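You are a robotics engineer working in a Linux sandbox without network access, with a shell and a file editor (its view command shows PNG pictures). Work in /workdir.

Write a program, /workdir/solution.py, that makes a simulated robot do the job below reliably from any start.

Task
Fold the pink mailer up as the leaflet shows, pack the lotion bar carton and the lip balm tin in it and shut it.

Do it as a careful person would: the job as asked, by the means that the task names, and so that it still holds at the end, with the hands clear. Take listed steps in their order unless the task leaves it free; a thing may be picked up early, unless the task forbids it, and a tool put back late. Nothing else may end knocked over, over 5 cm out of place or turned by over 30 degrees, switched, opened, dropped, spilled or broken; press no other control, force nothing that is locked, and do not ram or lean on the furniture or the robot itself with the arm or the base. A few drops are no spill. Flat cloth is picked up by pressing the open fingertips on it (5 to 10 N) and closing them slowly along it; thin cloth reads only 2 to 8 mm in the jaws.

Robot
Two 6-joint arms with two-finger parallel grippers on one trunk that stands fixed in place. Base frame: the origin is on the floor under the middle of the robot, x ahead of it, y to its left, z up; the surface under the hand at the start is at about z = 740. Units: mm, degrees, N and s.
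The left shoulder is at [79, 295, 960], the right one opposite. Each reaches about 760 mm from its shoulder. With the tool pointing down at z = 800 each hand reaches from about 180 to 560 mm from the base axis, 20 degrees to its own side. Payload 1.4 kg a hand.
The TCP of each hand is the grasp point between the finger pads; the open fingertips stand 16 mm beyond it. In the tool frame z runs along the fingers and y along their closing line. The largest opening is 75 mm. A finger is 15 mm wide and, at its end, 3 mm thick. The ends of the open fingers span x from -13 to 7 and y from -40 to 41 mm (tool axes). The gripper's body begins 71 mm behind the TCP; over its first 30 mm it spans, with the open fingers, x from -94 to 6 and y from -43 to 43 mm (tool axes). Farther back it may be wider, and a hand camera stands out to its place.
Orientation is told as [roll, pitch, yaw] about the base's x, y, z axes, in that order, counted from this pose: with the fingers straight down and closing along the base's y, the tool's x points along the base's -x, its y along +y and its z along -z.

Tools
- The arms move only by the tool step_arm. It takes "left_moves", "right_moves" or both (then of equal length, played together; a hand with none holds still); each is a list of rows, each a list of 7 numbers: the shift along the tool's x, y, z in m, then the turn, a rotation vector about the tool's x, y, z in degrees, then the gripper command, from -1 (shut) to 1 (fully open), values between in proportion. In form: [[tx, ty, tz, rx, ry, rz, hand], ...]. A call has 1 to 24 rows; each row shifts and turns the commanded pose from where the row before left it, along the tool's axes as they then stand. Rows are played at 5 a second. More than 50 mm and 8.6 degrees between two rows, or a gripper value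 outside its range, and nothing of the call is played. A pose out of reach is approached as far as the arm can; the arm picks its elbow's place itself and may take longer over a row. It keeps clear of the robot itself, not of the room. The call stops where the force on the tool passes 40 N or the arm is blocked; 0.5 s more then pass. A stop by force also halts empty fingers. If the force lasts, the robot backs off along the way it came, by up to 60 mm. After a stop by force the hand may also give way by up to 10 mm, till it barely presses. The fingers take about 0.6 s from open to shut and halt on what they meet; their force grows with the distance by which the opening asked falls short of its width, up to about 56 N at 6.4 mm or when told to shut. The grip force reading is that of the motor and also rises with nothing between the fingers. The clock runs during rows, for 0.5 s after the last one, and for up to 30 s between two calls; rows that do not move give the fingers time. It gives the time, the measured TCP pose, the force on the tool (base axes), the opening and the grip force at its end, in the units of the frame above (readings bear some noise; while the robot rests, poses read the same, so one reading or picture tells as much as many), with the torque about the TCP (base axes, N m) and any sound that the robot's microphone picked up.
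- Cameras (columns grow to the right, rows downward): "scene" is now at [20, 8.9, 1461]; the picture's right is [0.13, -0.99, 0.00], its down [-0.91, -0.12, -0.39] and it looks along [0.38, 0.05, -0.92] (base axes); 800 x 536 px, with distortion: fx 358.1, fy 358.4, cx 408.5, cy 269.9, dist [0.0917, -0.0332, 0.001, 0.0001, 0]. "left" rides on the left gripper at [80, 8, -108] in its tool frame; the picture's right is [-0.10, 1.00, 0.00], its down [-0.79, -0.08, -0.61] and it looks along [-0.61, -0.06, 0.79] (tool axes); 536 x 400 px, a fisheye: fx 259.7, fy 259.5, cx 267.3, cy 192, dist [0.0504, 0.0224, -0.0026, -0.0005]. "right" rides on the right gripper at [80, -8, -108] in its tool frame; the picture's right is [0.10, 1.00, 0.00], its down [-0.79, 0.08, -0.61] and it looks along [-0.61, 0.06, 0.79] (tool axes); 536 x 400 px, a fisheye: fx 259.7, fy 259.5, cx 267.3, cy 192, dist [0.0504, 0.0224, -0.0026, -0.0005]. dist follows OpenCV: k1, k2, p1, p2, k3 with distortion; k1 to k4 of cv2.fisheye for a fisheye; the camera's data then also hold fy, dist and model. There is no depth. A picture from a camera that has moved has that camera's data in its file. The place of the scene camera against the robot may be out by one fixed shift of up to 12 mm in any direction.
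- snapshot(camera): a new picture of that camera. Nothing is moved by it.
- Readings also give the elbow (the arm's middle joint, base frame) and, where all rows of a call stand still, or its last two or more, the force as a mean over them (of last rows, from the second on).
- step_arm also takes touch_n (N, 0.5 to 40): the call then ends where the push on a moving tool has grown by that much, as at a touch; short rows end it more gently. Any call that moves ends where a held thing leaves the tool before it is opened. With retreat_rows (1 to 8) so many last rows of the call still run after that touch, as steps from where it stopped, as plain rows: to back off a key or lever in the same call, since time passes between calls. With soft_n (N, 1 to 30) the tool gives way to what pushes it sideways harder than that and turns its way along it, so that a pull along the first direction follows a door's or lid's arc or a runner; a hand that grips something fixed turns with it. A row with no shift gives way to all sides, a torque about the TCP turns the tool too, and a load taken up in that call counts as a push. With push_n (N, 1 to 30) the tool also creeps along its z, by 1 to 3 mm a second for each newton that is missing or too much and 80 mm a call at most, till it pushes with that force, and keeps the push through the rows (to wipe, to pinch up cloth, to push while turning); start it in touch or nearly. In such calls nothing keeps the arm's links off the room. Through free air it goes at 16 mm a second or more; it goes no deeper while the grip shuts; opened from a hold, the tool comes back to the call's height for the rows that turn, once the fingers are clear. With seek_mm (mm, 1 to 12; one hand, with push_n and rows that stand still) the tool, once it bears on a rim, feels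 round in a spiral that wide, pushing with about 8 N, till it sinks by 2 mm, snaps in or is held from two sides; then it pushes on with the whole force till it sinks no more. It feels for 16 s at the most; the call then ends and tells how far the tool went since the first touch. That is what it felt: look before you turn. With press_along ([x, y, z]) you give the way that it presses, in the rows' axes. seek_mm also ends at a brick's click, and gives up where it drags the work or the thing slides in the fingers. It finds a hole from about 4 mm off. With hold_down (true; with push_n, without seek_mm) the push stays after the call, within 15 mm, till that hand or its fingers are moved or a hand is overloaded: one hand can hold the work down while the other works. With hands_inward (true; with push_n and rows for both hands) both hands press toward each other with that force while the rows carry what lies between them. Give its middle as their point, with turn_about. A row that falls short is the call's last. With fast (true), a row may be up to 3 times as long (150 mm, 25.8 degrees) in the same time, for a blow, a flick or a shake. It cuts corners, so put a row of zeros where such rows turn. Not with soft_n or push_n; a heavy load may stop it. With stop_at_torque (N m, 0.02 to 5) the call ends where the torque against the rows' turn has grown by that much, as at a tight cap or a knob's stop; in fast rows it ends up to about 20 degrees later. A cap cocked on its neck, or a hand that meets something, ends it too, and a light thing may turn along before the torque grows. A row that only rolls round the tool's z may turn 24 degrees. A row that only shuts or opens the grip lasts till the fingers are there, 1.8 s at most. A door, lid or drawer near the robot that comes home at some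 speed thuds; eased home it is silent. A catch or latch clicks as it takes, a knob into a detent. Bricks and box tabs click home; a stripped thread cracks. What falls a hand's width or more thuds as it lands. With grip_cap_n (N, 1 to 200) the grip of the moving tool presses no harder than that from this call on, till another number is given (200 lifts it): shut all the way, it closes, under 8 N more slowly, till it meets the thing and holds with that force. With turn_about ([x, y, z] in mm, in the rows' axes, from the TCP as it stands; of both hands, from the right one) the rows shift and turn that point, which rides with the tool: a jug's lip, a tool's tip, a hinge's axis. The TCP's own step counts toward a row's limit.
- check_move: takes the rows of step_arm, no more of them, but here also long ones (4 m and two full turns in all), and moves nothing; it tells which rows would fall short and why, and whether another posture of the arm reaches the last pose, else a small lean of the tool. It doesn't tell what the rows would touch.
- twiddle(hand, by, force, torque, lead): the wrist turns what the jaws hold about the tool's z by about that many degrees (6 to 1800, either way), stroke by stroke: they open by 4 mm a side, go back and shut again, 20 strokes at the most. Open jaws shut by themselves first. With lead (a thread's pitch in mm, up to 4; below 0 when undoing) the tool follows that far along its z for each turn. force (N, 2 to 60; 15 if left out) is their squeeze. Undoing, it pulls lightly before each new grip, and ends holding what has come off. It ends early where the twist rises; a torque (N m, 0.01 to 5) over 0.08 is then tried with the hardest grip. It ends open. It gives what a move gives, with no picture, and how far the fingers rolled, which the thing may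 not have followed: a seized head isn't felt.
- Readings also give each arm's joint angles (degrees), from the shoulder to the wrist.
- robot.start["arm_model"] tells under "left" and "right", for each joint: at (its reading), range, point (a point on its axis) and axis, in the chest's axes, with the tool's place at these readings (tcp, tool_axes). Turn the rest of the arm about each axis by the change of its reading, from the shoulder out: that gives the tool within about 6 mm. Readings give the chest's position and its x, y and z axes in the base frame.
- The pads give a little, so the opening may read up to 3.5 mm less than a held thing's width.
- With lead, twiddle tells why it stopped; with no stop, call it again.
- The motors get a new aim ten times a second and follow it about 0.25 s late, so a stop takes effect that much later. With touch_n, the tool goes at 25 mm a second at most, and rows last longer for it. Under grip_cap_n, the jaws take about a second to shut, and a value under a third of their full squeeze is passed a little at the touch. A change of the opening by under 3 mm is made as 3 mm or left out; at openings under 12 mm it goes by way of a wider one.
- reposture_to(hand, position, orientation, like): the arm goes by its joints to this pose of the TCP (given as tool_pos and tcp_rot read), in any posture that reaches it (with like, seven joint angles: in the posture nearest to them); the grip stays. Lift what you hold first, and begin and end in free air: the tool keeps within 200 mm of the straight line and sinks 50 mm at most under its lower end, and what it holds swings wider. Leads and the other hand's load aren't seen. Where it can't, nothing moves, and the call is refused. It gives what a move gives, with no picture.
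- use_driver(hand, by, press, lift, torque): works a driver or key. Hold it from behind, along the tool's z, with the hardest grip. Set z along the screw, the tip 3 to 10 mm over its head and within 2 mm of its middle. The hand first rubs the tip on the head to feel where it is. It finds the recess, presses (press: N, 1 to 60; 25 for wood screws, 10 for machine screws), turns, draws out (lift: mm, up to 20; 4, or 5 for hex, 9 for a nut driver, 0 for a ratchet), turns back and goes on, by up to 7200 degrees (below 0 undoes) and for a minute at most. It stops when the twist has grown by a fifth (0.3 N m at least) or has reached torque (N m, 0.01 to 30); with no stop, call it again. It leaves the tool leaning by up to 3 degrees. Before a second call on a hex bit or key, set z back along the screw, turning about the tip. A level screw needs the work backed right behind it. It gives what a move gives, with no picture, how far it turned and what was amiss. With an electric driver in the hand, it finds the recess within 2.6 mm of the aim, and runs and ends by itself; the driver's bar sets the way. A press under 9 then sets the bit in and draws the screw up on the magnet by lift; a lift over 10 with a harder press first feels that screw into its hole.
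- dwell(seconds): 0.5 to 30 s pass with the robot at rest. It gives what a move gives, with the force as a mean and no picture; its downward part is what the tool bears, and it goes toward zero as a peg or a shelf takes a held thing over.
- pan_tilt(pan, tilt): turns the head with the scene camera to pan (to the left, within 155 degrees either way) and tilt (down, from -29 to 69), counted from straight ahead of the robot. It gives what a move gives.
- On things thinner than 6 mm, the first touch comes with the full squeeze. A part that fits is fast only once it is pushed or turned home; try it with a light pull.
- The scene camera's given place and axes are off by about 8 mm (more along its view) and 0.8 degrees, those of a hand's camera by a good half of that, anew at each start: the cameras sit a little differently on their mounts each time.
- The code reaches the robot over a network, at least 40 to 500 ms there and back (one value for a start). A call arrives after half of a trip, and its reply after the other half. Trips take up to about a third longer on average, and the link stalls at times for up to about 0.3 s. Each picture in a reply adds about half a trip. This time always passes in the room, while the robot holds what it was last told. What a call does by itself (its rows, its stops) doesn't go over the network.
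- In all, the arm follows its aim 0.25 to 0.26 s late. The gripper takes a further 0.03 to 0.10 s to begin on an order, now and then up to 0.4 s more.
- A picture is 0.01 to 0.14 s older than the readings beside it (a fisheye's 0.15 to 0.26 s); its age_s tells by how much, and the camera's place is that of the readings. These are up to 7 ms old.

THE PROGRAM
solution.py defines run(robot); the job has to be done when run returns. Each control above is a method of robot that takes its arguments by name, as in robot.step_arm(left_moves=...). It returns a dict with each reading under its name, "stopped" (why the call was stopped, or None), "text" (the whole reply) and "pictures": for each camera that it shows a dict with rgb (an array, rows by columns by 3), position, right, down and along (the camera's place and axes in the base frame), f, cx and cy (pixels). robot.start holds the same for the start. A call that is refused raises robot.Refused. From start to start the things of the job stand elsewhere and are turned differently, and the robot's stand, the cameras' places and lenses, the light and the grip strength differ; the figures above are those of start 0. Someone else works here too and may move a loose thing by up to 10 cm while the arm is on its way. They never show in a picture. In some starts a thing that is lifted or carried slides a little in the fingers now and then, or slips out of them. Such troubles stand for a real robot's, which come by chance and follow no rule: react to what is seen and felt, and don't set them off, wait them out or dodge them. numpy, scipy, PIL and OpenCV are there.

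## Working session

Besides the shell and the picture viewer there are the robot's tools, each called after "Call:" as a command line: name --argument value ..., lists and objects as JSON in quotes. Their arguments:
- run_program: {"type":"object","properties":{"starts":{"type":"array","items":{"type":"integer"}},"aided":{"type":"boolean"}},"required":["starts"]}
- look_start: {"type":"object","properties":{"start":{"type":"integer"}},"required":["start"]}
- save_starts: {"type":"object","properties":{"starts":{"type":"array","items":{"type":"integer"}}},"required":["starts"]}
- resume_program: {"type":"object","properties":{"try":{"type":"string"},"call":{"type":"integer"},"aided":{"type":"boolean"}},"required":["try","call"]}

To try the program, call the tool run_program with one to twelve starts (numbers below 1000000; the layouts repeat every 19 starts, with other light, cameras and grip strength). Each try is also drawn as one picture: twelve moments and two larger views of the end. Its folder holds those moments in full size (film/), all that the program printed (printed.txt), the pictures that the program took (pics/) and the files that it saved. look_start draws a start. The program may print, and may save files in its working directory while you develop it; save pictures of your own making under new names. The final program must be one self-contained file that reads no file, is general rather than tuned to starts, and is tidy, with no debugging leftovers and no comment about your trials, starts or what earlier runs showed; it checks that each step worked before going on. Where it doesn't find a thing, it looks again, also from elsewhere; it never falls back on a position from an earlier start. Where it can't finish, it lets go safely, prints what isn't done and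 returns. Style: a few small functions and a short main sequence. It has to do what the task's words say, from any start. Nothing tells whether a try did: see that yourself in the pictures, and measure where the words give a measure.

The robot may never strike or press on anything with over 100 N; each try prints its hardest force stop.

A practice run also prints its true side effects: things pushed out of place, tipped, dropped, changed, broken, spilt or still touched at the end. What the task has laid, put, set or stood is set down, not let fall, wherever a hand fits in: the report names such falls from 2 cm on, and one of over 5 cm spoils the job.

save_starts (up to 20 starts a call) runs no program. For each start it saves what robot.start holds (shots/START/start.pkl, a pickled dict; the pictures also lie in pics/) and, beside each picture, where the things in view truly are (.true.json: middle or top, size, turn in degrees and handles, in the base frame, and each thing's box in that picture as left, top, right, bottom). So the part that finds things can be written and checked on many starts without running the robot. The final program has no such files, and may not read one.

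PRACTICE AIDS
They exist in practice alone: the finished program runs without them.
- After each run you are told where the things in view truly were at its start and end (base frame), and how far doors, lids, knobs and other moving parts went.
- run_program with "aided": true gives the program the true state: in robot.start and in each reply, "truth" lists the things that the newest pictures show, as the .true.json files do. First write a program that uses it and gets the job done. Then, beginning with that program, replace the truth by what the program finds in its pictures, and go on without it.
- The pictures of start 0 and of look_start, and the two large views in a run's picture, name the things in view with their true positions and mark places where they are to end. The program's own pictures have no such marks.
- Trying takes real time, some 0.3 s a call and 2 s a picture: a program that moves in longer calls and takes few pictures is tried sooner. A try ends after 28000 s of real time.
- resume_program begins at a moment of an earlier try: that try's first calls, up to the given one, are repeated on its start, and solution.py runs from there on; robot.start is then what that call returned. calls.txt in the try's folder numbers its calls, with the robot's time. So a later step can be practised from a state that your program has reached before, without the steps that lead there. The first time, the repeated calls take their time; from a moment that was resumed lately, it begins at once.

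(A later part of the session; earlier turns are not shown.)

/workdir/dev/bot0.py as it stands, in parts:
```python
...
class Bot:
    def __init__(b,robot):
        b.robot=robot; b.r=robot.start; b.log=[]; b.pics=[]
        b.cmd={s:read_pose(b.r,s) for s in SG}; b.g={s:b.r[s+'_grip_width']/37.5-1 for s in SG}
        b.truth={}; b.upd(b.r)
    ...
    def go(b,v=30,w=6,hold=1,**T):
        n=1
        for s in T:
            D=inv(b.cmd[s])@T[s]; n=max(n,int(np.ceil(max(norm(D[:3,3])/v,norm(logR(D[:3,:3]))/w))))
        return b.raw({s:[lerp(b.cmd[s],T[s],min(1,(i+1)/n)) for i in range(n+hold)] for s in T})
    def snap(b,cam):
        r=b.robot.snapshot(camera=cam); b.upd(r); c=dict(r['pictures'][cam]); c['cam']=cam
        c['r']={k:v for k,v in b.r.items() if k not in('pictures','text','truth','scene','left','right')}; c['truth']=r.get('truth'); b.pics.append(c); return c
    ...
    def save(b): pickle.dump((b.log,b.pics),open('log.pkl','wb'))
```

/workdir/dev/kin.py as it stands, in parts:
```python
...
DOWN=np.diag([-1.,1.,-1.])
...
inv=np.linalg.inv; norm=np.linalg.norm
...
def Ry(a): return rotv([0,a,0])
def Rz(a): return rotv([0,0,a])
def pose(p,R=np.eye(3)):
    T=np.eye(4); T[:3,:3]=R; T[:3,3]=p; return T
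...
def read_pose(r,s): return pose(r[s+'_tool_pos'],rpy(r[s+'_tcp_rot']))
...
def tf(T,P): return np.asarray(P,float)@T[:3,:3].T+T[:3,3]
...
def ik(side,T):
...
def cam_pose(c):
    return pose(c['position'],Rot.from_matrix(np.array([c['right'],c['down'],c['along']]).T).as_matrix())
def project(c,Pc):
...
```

Call:
run_program --starts '[3,1]' --aided true

```text
start 3: the program ran to its end; ended at 202 s after 145 calls; force stops 0; side effects: none; picture: runs/003_start3/film.png
truly, at the start (base frame, mm): pink mailer middle [383.0, 40.0, 741.0], turned -87.0 degrees; lotion bar carton middle [511.0, 355.0, 749.0], turned -98.0 degrees; pink mailer inside top [387.0, 40.0, 743.0], turned -87.0 degrees; lip balm tin middle [510.0, -287.0, 748.0], turned -111.0 degrees; pink mailer right inner wall middle [392.0, -146.0, 741.0], turned to -0.0 degrees (shut 90.0, open 0.0); pink mailer left inner wall middle [375.0, 225.0, 741.0], turned to -0.0 degrees (shut 90.0, open 0.0); pink mailer right wall top middle [390.0, -113.0, 741.0], turned to -0.0 degrees (shut 90.0, open 0.0); pink mailer left wall top middle [376.0, 192.0, 741.0], turned to -0.0 degrees (shut 90.0, open 0.0); pink mailer right front ear middle [308.0, -72.0, 741.0], turned to -0.0 degrees (shut 90.0, open 0.0); pink mailer right outer wall middle [389.0, -79.0, 741.0], turned to -0.0 degrees (shut 90.0, open 0.0)
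truly, at the end (base frame, mm): pink mailer middle [383.0, 40.0, 741.0], turned -87.0 degrees; lotion bar carton middle [511.0, 355.0, 749.0], turned -98.0 degrees; pink mailer inside top [387.0, 40.0, 743.0], turned -87.0 degrees; lip balm tin middle [510.0, -287.0, 748.0], turned -111.0 degrees; pink mailer right inner wall middle [392.0, -146.0, 741.0], turned to -0.0 degrees (shut 90.0, open 0.0); pink mailer left inner wall middle [375.0, 225.0, 741.0], turned to -0.0 degrees (shut 90.0, open 0.0); pink mailer right wall top middle [390.0, -113.0, 741.0], turned to -0.0 degrees (shut 90.0, open 0.0); pink mailer left wall top middle [376.0, 192.0, 741.0], turned to -0.0 degrees (shut 90.0, open 0.0); pink mailer right front ear middle [308.0, -72.0, 741.0], turned to -0.0 degrees (shut 90.0, open 0.0); pink mailer right outer wall middle [389.0, -79.0, 741.0], turned to -0.0 degrees (shut 90.0, open 0.0)
truly, parts that move: pink mailer right inner wall turns from 90 (shut) to 0 (open) degrees: -0 at the start, -0 to -0 on the way, -0 at the end; pink mailer left inner wall turns from 90 (shut) to 0 (open) degrees: -0 at the start, -0 to -0 on the way, -0 at the end; pink mailer right wall top turns from 90 (shut) to 0 (open) degrees: -0 at the start, -0 to -0 on the way, -0 at the end; pink mailer left wall top turns from 90 (shut) to 0 (open) degrees: -0 at the start, -0 to -0 on the way, -0 at the end; pink mailer right front ear turns from 90 (shut) to 0 (open) degrees: -0 at the start, -0 to -0 on the way, -0 at the end; pink mailer right outer wall turns from 90 (shut) to 0 (open) degrees: -0 at the start, -0 to -0 on the way, -0 at the end; pink mailer left front ear turns from 90 (shut) to 0 (open) degrees: -0 at the start, -0 to -0 on the way, -0 at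 the end; pink mailer left outer wall turns from 90 (shut) to 0 (open) degrees: -0 at the start, -0 to -0 on the way, -0 at the end
68] [ 0.15  1.8  -0.98  1.04  0.42 -0.82] [ 0.15  1.8  -0.78  0.74  0.22 -0.62] [2.8, 3.2, 0.4]
right [42.64 73.25 33.19 55.08 66.33 14.79] [ 0.46 -1.25  2.91 -1.28  0.97 -0.59] [ 0.46 -1.55  1.21 -0.78  0.57 -0.39] [-2.7, -3.4, -1.0]
right [ 51.84  50.45  77.03  45.   110.23  11.07] [-0.24  1.95 -0.93  1.2  -1.23  0.43] [-0.24  1.85 -0.93  0.9  -0.93  0.43] [1.6, 3.7, -1.1]
right [ 39.87  52.28  54.42  45.4   86.29 -46.18] [ 0.03 -1.68  1.38 -1.    0.61  0.78] [ 0.03 -1.68  1.18 -0.7   0.41  0.48] [-4.0, -4.4, -0.3]
right [ 35.1   36.69  80.43  35.35  78.99 -35.21] [ 0.    1.21 -0.63  1.15  0.41 -0.69] [ 0.    1.21 -0.63  0.95  0.21 -0.49] [2.4, 2.3, 2.0]
right [ 54.94  29.59 104.65  16.26 117.66  29.07] [-0.34  0.71 -0.65 -0.46 -1.26 -1.07] [-0.34  0.71 -0.65 -0.46 -0.96 -0.67] [0.9, 0.9, -0.1]
right [33.23 50.82 57.5  50.43 75.16 60.31] [ 0.17 -1.02  0.1  -0.03  0.84 -0.71] [ 0.17 -0.82 -0.2   0.17  0.54 -0.61] [-2.9, -2.9, -0.1]
right [ 39.75  51.29  63.17  67.43  86.19 -53.02] [-0.45  2.31 -1.67  1.47 -0.89  0.42] [-0.45  2.21 -1.57  1.37 -0.89  0.12] [4.1, 2.5, -0.2]
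right [52.38 45.32 77.95 33.29 94.65 10.31] [-0.18  1.68 -0.55  1.01 -0.95 -1.01] [-0.18  1.68 -0.45  0.91 -0.85 -0.61] [1.3, 2.5, -0.9]
right [35.75 41.13 85.88 25.54 94.37 43.28] [ 0.25  1.67 -0.48  0.86 -0.57 -0.98] [ 0.25  1.57 -0.48  0.86 -0.57 -0.78] [2.4, 1.9, -0.9]
right [ 39.8    5.76 125.89   6.92  91.48  12.81] [-0.4   0.94 -0.69  0.88  0.42  0.79] [-0.4   0.94 -0.69  0.58  0.32  0.49] [1.0, 1.2, 0.5]
right [23.36 34.98 84.16 43.63 78.23 27.24] [ 0.14 -0.98  0.54 -0.73  0.57 -0.74] [ 0.14 -0.98  0.44 -0.23  0.47 -0.54] [-3.0, -2.2, -0.4]
right [40.01 33.18 88.75 45.2  83.5  -4.9 ] [-0.21  1.22 -0.95 -0.3  -1.    0.5 ] [-0.21  1.22 -0.95 -0.3  -1.    0.3 ] [1.8, 1.0, 0.2]
right [ 29.82  35.89 102.59  23.6   77.7    3.26] [-0.02 -0.99 -1.09  1.4   0.4  -0.76] [-0.02 -0.99 -0.99  1.1   0.2  -0.66] [-0.1, -0.6, 1.5]
right [ 58.31  34.74  99.78  21.37 114.49 -35.61] [-0.31  0.96 -0.78  1.13 -1.39  0.71] [-0.31  0.86 -0.78  1.13 -1.29  0.51] [1.4, 1.5, -0.1]
right [ 54.52  62.03  49.17  55.56 104.35  75.17] [ 0.28 -1.43  0.53 -0.36  0.25 -1.07] [ 0.18 -1.43  0.43 -0.36  0.15 -0.77] [-2.8, -4.0, -0.5]
right [ 40.2   16.78 110.54  12.4  103.28  16.62] [ 0.    1.22 -0.94  1.    0.22  0.68] [ 0.    1.22 -0.94  1.    0.22  0.48] [0.9, 1.2, 0.0]
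right [ 44.06  50.69  61.99  39.75 133.06  11.13] [-0.36 -1.49  1.21 -1.35 -1.56  0.27] [-0.36 -1.49  1.01 -1.05 -1.36  0.17] [-2.5, -3.6, -1.0]

start 1: the program crashed; ended at 0 s after 2 calls; force stops 0; side effects: none; picture: runs/003_start1/film.png
truly, at the start (base frame, mm): pink mailer middle [363.0, -16.0, 741.0], turned -82.0 degrees; lotion bar carton middle [462.0, 233.0, 749.0], turned -62.0 degrees; pink mailer inside top [367.0, -15.0, 743.0], turned -82.0 degrees; lip balm tin middle [494.0, -371.0, 748.0], turned -109.0 degrees; pink mailer left inner wall middle [336.0, 168.0, 741.0], turned to -0.0 degrees (shut 90.0, open 0.0); pink mailer left wall top middle [341.0, 136.0, 741.0], turned to -0.0 degrees (shut 90.0, open 0.0); pink mailer right inner wall middle [391.0, -199.0, 741.0], turned to -0.0 degrees (shut 90.0, open 0.0); pink mailer left outer wall middle [346.0, 102.0, 741.0], turned to -0.0 degrees (shut 90.0, open 0.0); pink mailer right wall top middle [386.0, -167.0, 741.0], turned to -0.0 degrees (shut 90.0, open 0.0); pink mailer left front ear middle [268.0, 79.0, 741.0], turned to -0.0 degrees (shut 90.0, open 0.0)
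truly, at the end (base frame, mm): pink mailer middle [363.0, -16.0, 741.0], turned -82.0 degrees; lotion bar carton middle [462.0, 233.0, 749.0], turned -62.0 degrees; pink mailer inside top [367.0, -15.0, 743.0], turned -82.0 degrees; lip balm tin middle [494.0, -371.0, 748.0], turned -109.0 degrees; pink mailer left inner wall middle [336.0, 168.0, 741.0], turned to -0.0 degrees (shut 90.0, open 0.0); pink mailer left wall top middle [341.0, 136.0, 741.0], turned to -0.0 degrees (shut 90.0, open 0.0); pink mailer right inner wall middle [391.0, -199.0, 741.0], turned to -0.0 degrees (shut 90.0, open 0.0); pink mailer left outer wall middle [346.0, 102.0, 741.0], turned to -0.0 degrees (shut 90.0, open 0.0); pink mailer right wall top middle [386.0, -167.0, 741.0], turned to -0.0 degrees (shut 90.0, open 0.0); pink mailer left front ear middle [268.0, 79.0, 741.0], turned to -0.0 degrees (shut 90.0, open 0.0)
truly, parts that move: pink mailer left inner wall turns from 90 (shut) to 0 (open) degrees: -0 at the start, -0 to -0 on the way, -0 at the end; pink mailer left wall top turns from 90 (shut) to 0 (open) degrees: -0 at the start, -0 to -0 on the way, -0 at the end; pink mailer right inner wall turns from 90 (shut) to 0 (open) degrees: -0 at the start, -0 to -0 on the way, -0 at the end; pink mailer left outer wall turns from 90 (shut) to 0 (open) degrees: -0 at the start, -0 to -0 on the way, -0 at the end; pink mailer right wall top turns from 90 (shut) to 0 (open) degrees: -0 at the start, -0 to -0 on the way, -0 at the end; pink mailer left front ear turns from 90 (shut) to 0 (open) degrees: -0 at the start, -0 to -0 on the way, -0 at the end
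Traceback (most recent call last):
  File "solution.py", line 15, in run
    b.go(**{s:T}); q1=read_q(b.r,s)
    ~~~~^^^^^^^^^
  File "/workdir/dev/bot0.py", line 28, in go
    return b.raw({s:[lerp(b.cmd[s],T[s],min(1,(i+1)/n)) for i in range(n+hold)] for s in T})
           ~~~~~^^^^^^^^^^^^^^^^^^^^^^^^^^^^^^^^^^^^^^^^^^^^^^^^^^^^^^^^^^^^^^^^^^^^^^^^^^^^
  File "/workdir/dev/bot0.py", line 20, in raw
    b.r=b.robot.step_arm(**a,**kw); b.upd(b.r)
        ~~~~~~~~~~~~~~~~^^^^^^^^^^
Refused: 1.0026666666666664 is not a number from -1 to 1
```

```bash
cd /workdir/dev; sed -i "s|b.g={s:b.r\[s+'_grip_width'\]/37.5-1 for s in SG}|b.g={s:float(np.clip(b.r[s+'_grip_width']/37.5-1,-1,1)) for s in SG}|" bot0.py; python3 - <<'E'
import pickle
from kin import *
log,pics=pickle.load(open('../runs/003_start3/log.pkl','rb'))
P=[p for p in pics if p['cam']=='left'][:9]
W=np.vstack([np.hstack([p['rgb'] for p in P[i:i+3]]) for i in (0,3,6)])
cv2.imwrite('/tmp/a.png',W[...,::-1])
P=[p for p in pics if p['cam']=='scene'][1:10]
o=[]
for p in P:
    s='left' if p['r']['left_tool_pos'][1]<400 else 'right'
    x,y=project(p,tf(inv(cam_pose(p)),tf(read_pose(p['r'],s),[0,0,-50]))).astype(int)
    o.append(cv2.resize(p['rgb'][y-80:y+80,x-80:x+80],None,fx=3,fy=3,interpolation=cv2.INTER_CUBIC))
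W=np.vstack([np.hstack(o[i:i+3]) for i in (0,3,6)])
cv2.imwrite('/tmp/b.png',(255*(W[...,::-1]/255.)**.6))
E
```

```text
[ WARN:0@0.501] global loadsave.cpp:1063 imwrite_ Unsupported depth image for selected encoder is fallbacked to CV_8U.
```

View /tmp/a.png

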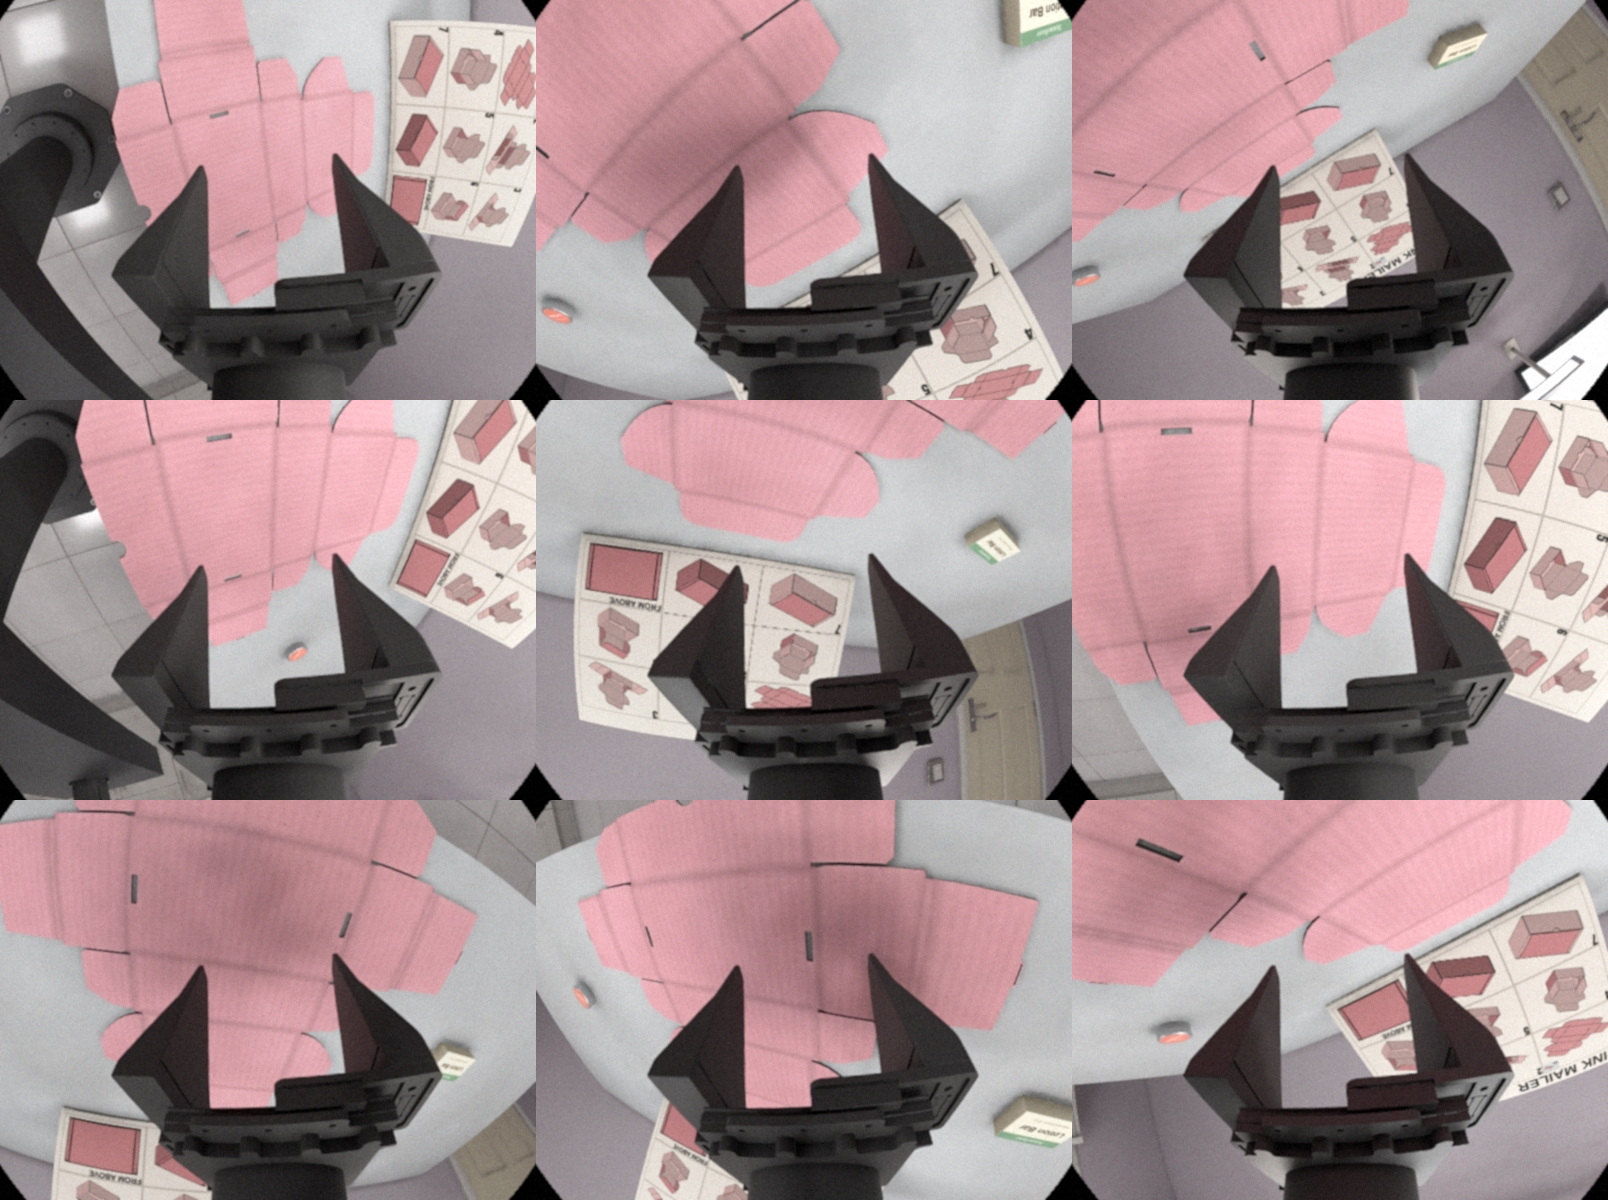

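View /tmp/b.png

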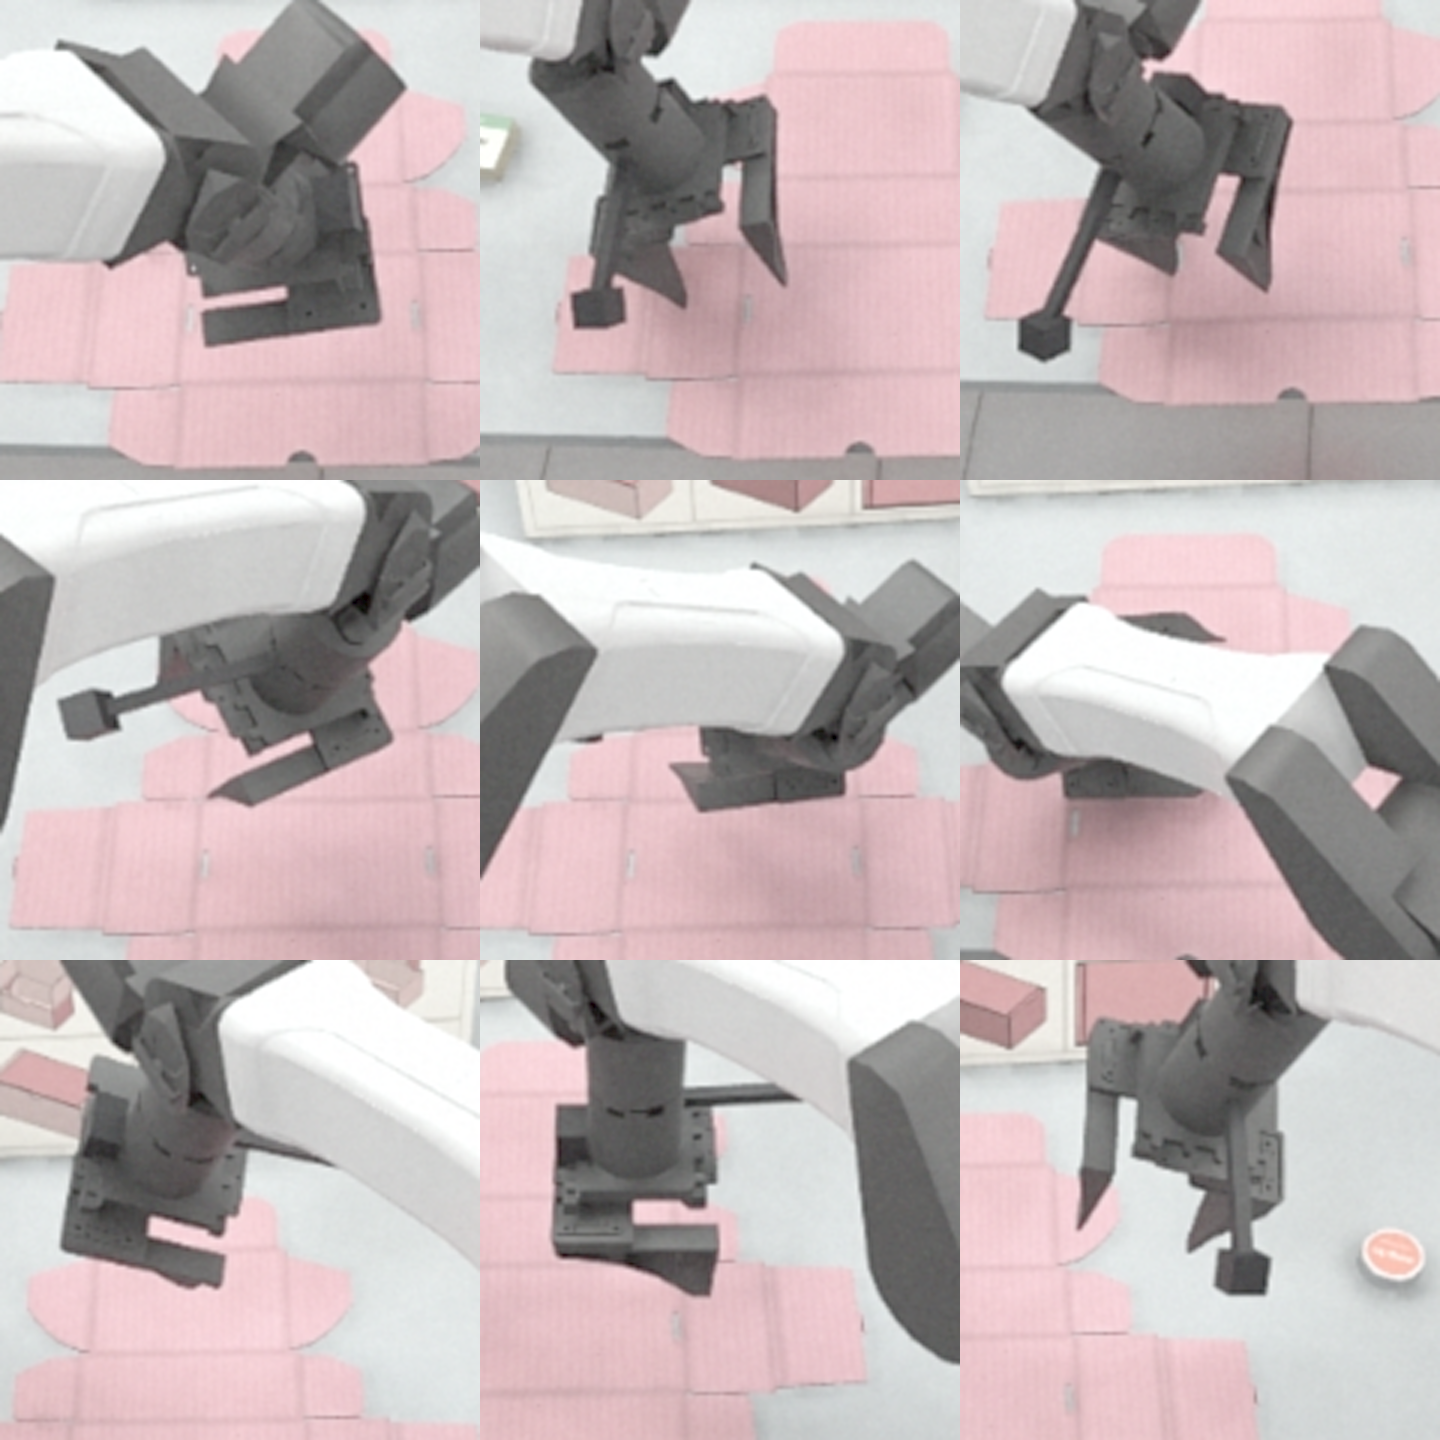

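```bash
cd /workdir; cat > solution.py <<'E'
import sys; sys.path.insert(0,'/workdir/dev')
from bot0 import *
def run(robot):
    b=Bot(robot)
    # left camera looks at right gripper
    L=pose([360,90,830],Rz(-90)@Ry(-45)@DOWN)
    print(ik('left',L))
    b.go(left=L,right=pose([360,-150,850],DOWN))
    for g in (1,-1):
        b.g['right']=g
        for yaw,p in ((0,[340,-30,850]),(45,[340,-50,850]),(90,[360,-75,850]),(-45,[350,-10,850]),(-85,[360,-10,850])):
            T=pose(p,Rz(yaw)@DOWN); print(ik('right',T))
            b.go(right=T,hold=4); b.snap('left')
    b.save()
E
cd dev; python3 - <<'E'
import pickle,json
from kin import *
S=3.
u,v=np.meshgrid(np.arange(290,-130,-1/S),np.arange(235,-235,-1/S),indexing='ij')
acc=[]
for s in (3,12,16,18,10,1,7,8):
    d=pickle.load(open(f'../shots/{s}/start.pkl','rb')); c=d['pictures']['scene']
    m=json.load(open(f'../shots/{s}/pics/000_scene.true.json'))['things'][0]
    M=pose([*m['centre'][:2],742],Rz(m['yaw']+90))
    px=project(c,tf(inv(cam_pose(c))@M,np.stack([u,v,0*u],-1))).astype(np.float32)
    acc.append(cv2.remap(c['rgb'],px[...,0],px[...,1],cv2.INTER_CUBIC).astype(np.float32))
f=lambda a:cv2.GaussianBlur(np.clip((a[...,0]-a[...,1])/(a[...,0]+20),0,.3),(0,0),4)[::3,::3].copy()
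Ws=[]
for a in acc:
    _,W=cv2.findTransformECC(f(acc[0]),f(a),np.eye(3,dtype=np.float32),cv2.MOTION_HOMOGRAPHY,(3,200,1e-7))
    Ws.append(np.diag([3,3,1.])@W@np.diag([1/3,1/3,1.]))
Wm=inv(np.mean(Ws,0))
o=np.mean([cv2.warpPerspective(a,W@Wm,a.shape[1::-1],flags=cv2.WARP_INVERSE_MAP|cv2.INTER_CUBIC) for a,W in zip(acc,Ws)][:5],0)
o=np.clip((o-150)*2+150,0,255).astype(np.uint8)
cv2.imwrite('rect.png',o[...,::-1])
for x in range(-220,240,20):
    X=int((235-x)*S); cv2.putText(o,str(x),(X-12,12),0,.4,(0,0,0))
    for y in range(-120,290,20):
        Y=int((290-y)*S); cv2.circle(o,(X,Y),1,(0,0,255),-1); cv2.putText(o,str(y),(0,Y+4),0,.4,(0,0,0))
cv2.imwrite('/tmp/a.png',o[...,::-1])
E
```

```text
(no output)
```

View /tmp/a.png

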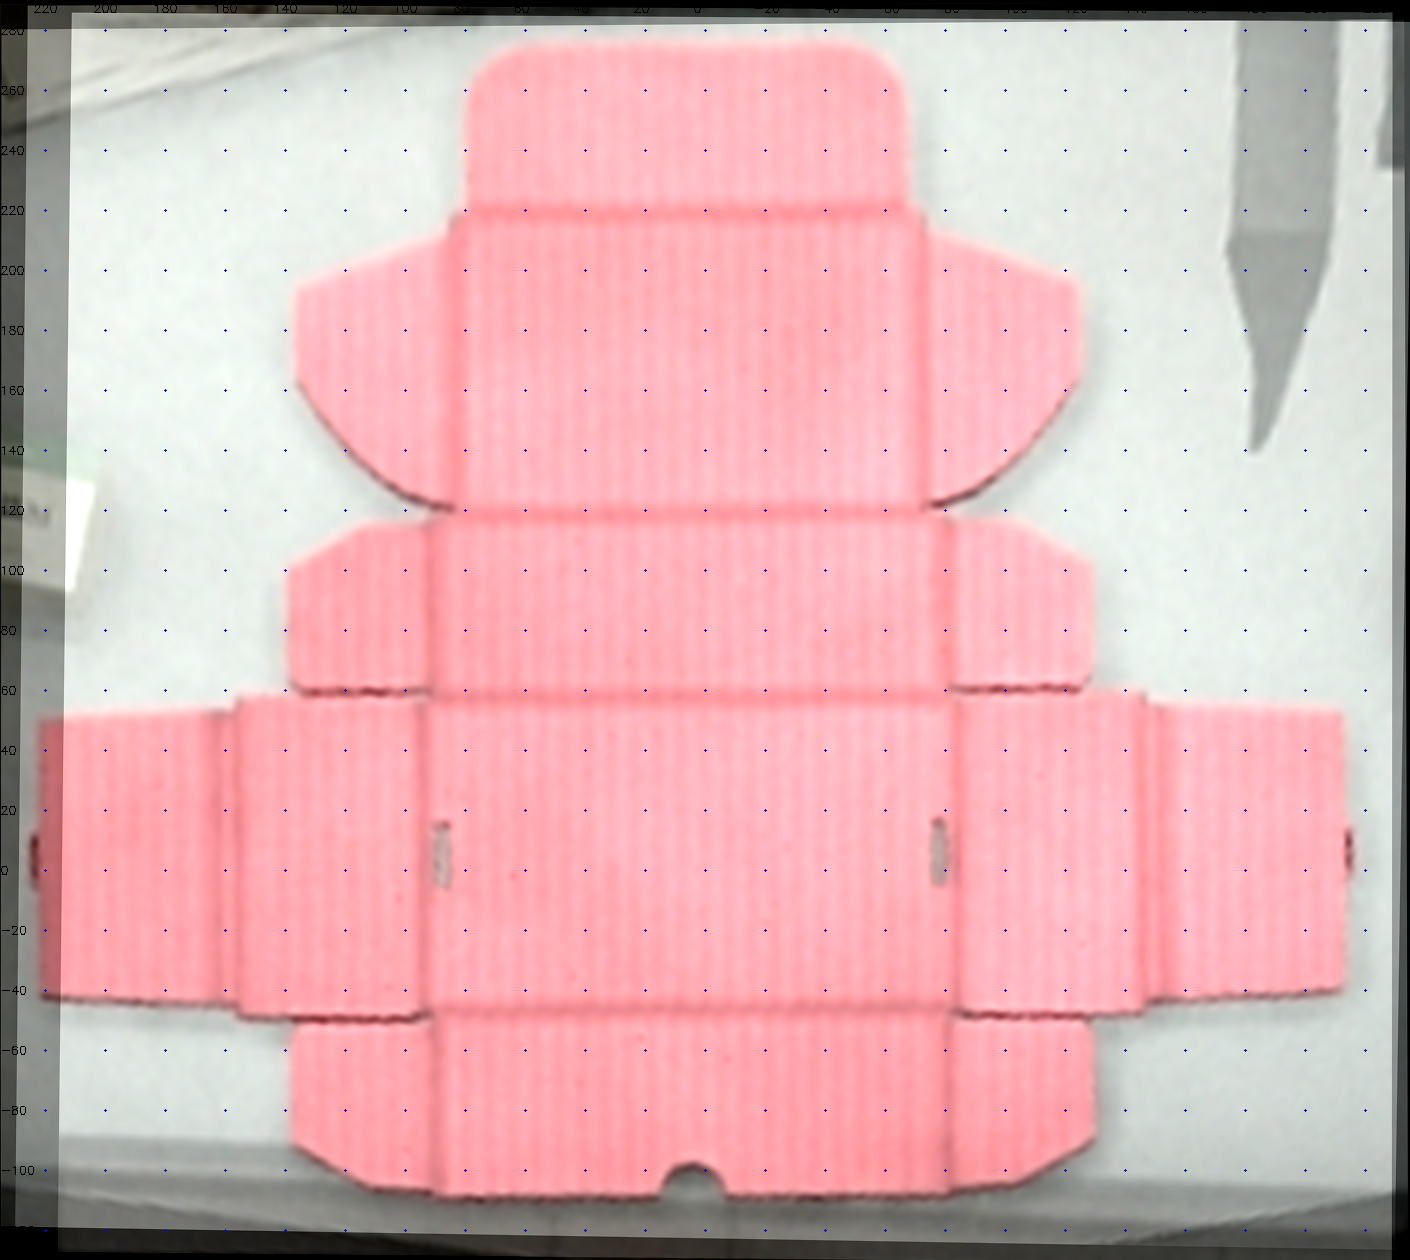

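Call:
run_program --starts '[3]' --aided true

```text
start 3: the program ran to its end; ended at 44 s after 23 calls; force stops 0; side effects: none; picture: runs/004_start3/film.png
truly, at the start (base frame, mm): pink mailer middle [383.0, 40.0, 741.0], turned -87.0 degrees; lotion bar carton middle [511.0, 355.0, 749.0], turned -98.0 degrees; pink mailer inside top [387.0, 40.0, 743.0], turned -87.0 degrees; lip balm tin middle [510.0, -287.0, 748.0], turned -111.0 degrees; pink mailer right inner wall middle [392.0, -146.0, 741.0], turned to -0.0 degrees (shut 90.0, open 0.0); pink mailer left inner wall middle [375.0, 225.0, 741.0], turned to -0.0 degrees (shut 90.0, open 0.0); pink mailer right wall top middle [390.0, -113.0, 741.0], turned to -0.0 degrees (shut 90.0, open 0.0); pink mailer left wall top middle [376.0, 192.0, 741.0], turned to -0.0 degrees (shut 90.0, open 0.0); pink mailer right front ear middle [308.0, -72.0, 741.0], turned to -0.0 degrees (shut 90.0, open 0.0); pink mailer right outer wall middle [389.0, -79.0, 741.0], turned to -0.0 degrees (shut 90.0, open 0.0)
truly, at the end (base frame, mm): pink mailer middle [383.0, 40.0, 741.0], turned -87.0 degrees; pink mailer inside top [387.0, 40.0, 743.0], turned -87.0 degrees; lip balm tin middle [510.0, -287.0, 748.0], turned -111.0 degrees; pink mailer left outer wall middle [378.0, 159.0, 741.0], turned to -0.0 degrees (shut 90.0, open 0.0); pink mailer right outer wall middle [389.0, -79.0, 741.0], turned to -0.0 degrees (shut 90.0, open 0.0); pink mailer left front ear middle [298.0, 143.0, 741.0], turned to -0.0 degrees (shut 90.0, open 0.0); pink mailer right front ear middle [308.0, -72.0, 741.0], turned to -0.0 degrees (shut 90.0, open 0.0); pink mailer front wall middle [302.0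, 36.0, 741.0], turned to -0.0 degrees (shut 90.0, open 0.0); pink mailer left wall top middle [376.0, 192.0, 741.0], turned to -0.0 degrees (shut 90.0, open 0.0); pink mailer right wall top middle [390.0, -113.0, 741.0], turned to -0.0 degrees (shut 90.0, open 0.0); pink mailer left back ear middle [459.0, 151.0, 741.0], turned to 0.0 degrees (shut 90.0, open 0.0); pink mailer back wall middle [465.0, 43.0, 741.0], turned to -0.0 degrees (shut 90.0, open 0.0); pink mailer right back ear middle [469.0, -64.0, 741.0], turned to 0.0 degrees (shut 90.0, open 0.0); pink mailer left inner wall middle [375.0, 225.0, 741.0], turned to -0.0 degrees (shut 90.0, open 0.0); pink mailer right inner wall middle [392.0, -146.0, 741.0], turned to -0.0 degrees (shut 90.0, open 0.0); pink mailer left lid wing middle [541.0, 146.0, 741.0], turned to 0.0 degrees (shut 90.0, open 0.0)
truly, parts that move: pink mailer right inner wall turns from 90 (shut) to 0 (open) degrees: -0 at the start, -0 to -0 on the way, -0 at the end; pink mailer left inner wall turns from 90 (shut) to 0 (open) degrees: -0 at the start, -0 to -0 on the way, -0 at the end; pink mailer right wall top turns from 90 (shut) to 0 (open) degrees: -0 at the start, -0 to -0 on the way, -0 at the end; pink mailer left wall top turns from 90 (shut) to 0 (open) degrees: -0 at the start, -0 to -0 on the way, -0 at the end; pink mailer right front ear turns from 90 (shut) to 0 (open) degrees: -0 at the start, -0 to -0 on the way, -0 at the end; pink mailer right outer wall turns from 90 (shut) to 0 (open) degrees: -0 at the start, -0 to -0 on the way, -0 at the end; pink mailer left outer wall turns from 90 (shut) to 0 (open) degrees: -0 at the start, -0 to -0 on the way, -0 at the end; pink mailer left front ear turns from 90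 (shut) to 0 (open) degrees: -0 at the start, -0 to -0 on the way, -0 at the end
[ 22.38  18.75 125.01  15.4   49.17 -59.79]
[39.81 37.84 83.98 58.18 90.   39.81]
[42.1  37.3  84.88 57.82 90.   -2.9 ]
[ 41.88  33.82  90.61  55.57  90.   -48.12]
[38.88 35.83 87.32 56.85 90.   83.88]
[ 39.01  31.37  94.55  54.09  90.   124.01]
[39.81 37.84 83.98 58.18 90.   39.81]
[42.1  37.3  84.88 57.82 90.   -2.9 ]
[ 41.88  33.82  90.61  55.57  90.   -48.12]
[38.88 35.83 87.32 56.85 90.   83.88]
[ 39.01  31.37  94.55  54.09  90.   124.01]
```

```bash
cd /workdir/dev; python3 - <<'E'
import pickle
from kin import *
log,pics=pickle.load(open('../runs/004_start3/log.pkl','rb'))
o=[]
for i in (0,1,2,5,6,7):
    p=pics[i]
    T=inv(cam_pose(p))@read_pose(p['r'],'right')
    S=3.
    z,a=np.meshgrid(np.arange(-130,35,1/S),np.arange(-85,85,1/S),indexing='ij')
    k=i%5
    if k==0: P=np.stack([a-35,0*a+(40 if i<5 else 3),z],-1)
    elif k==2: P=np.stack([0*a-10,a,z],-1)
    else: P=np.stack([a*.707-25,a*.707,z],-1)
    px=project(p,tf(T,P)).astype(np.float32)
    im=cv2.remap(p['rgb'],px[...,0],px[...,1],cv2.INTER_CUBIC)
    im=(255*(im/255.)**.5).astype(np.uint8)
    for zz in range(-120,35,20):
        cv2.putText(im,str(zz),(0,int((zz+130)*S)),0,.4,(255,0,0))
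        for aa in range(-80,85,20):
            a0=aa-5 if k==0 else aa
            cv2.circle(im,(int((a0+85)*S),int((zz+130)*S)),1,(255,0,0),-1); cv2.putText(im,str(a0-35 if k==0 else aa),(int((a0+85)*S)-8,490),0,.4,(255,0,0))
    o.append(im)
cv2.imwrite('/tmp/a.png',np.vstack([np.hstack(o[:3]),np.hstack(o[3:])])[...,::-1])
E
```

```text
(no output)
```

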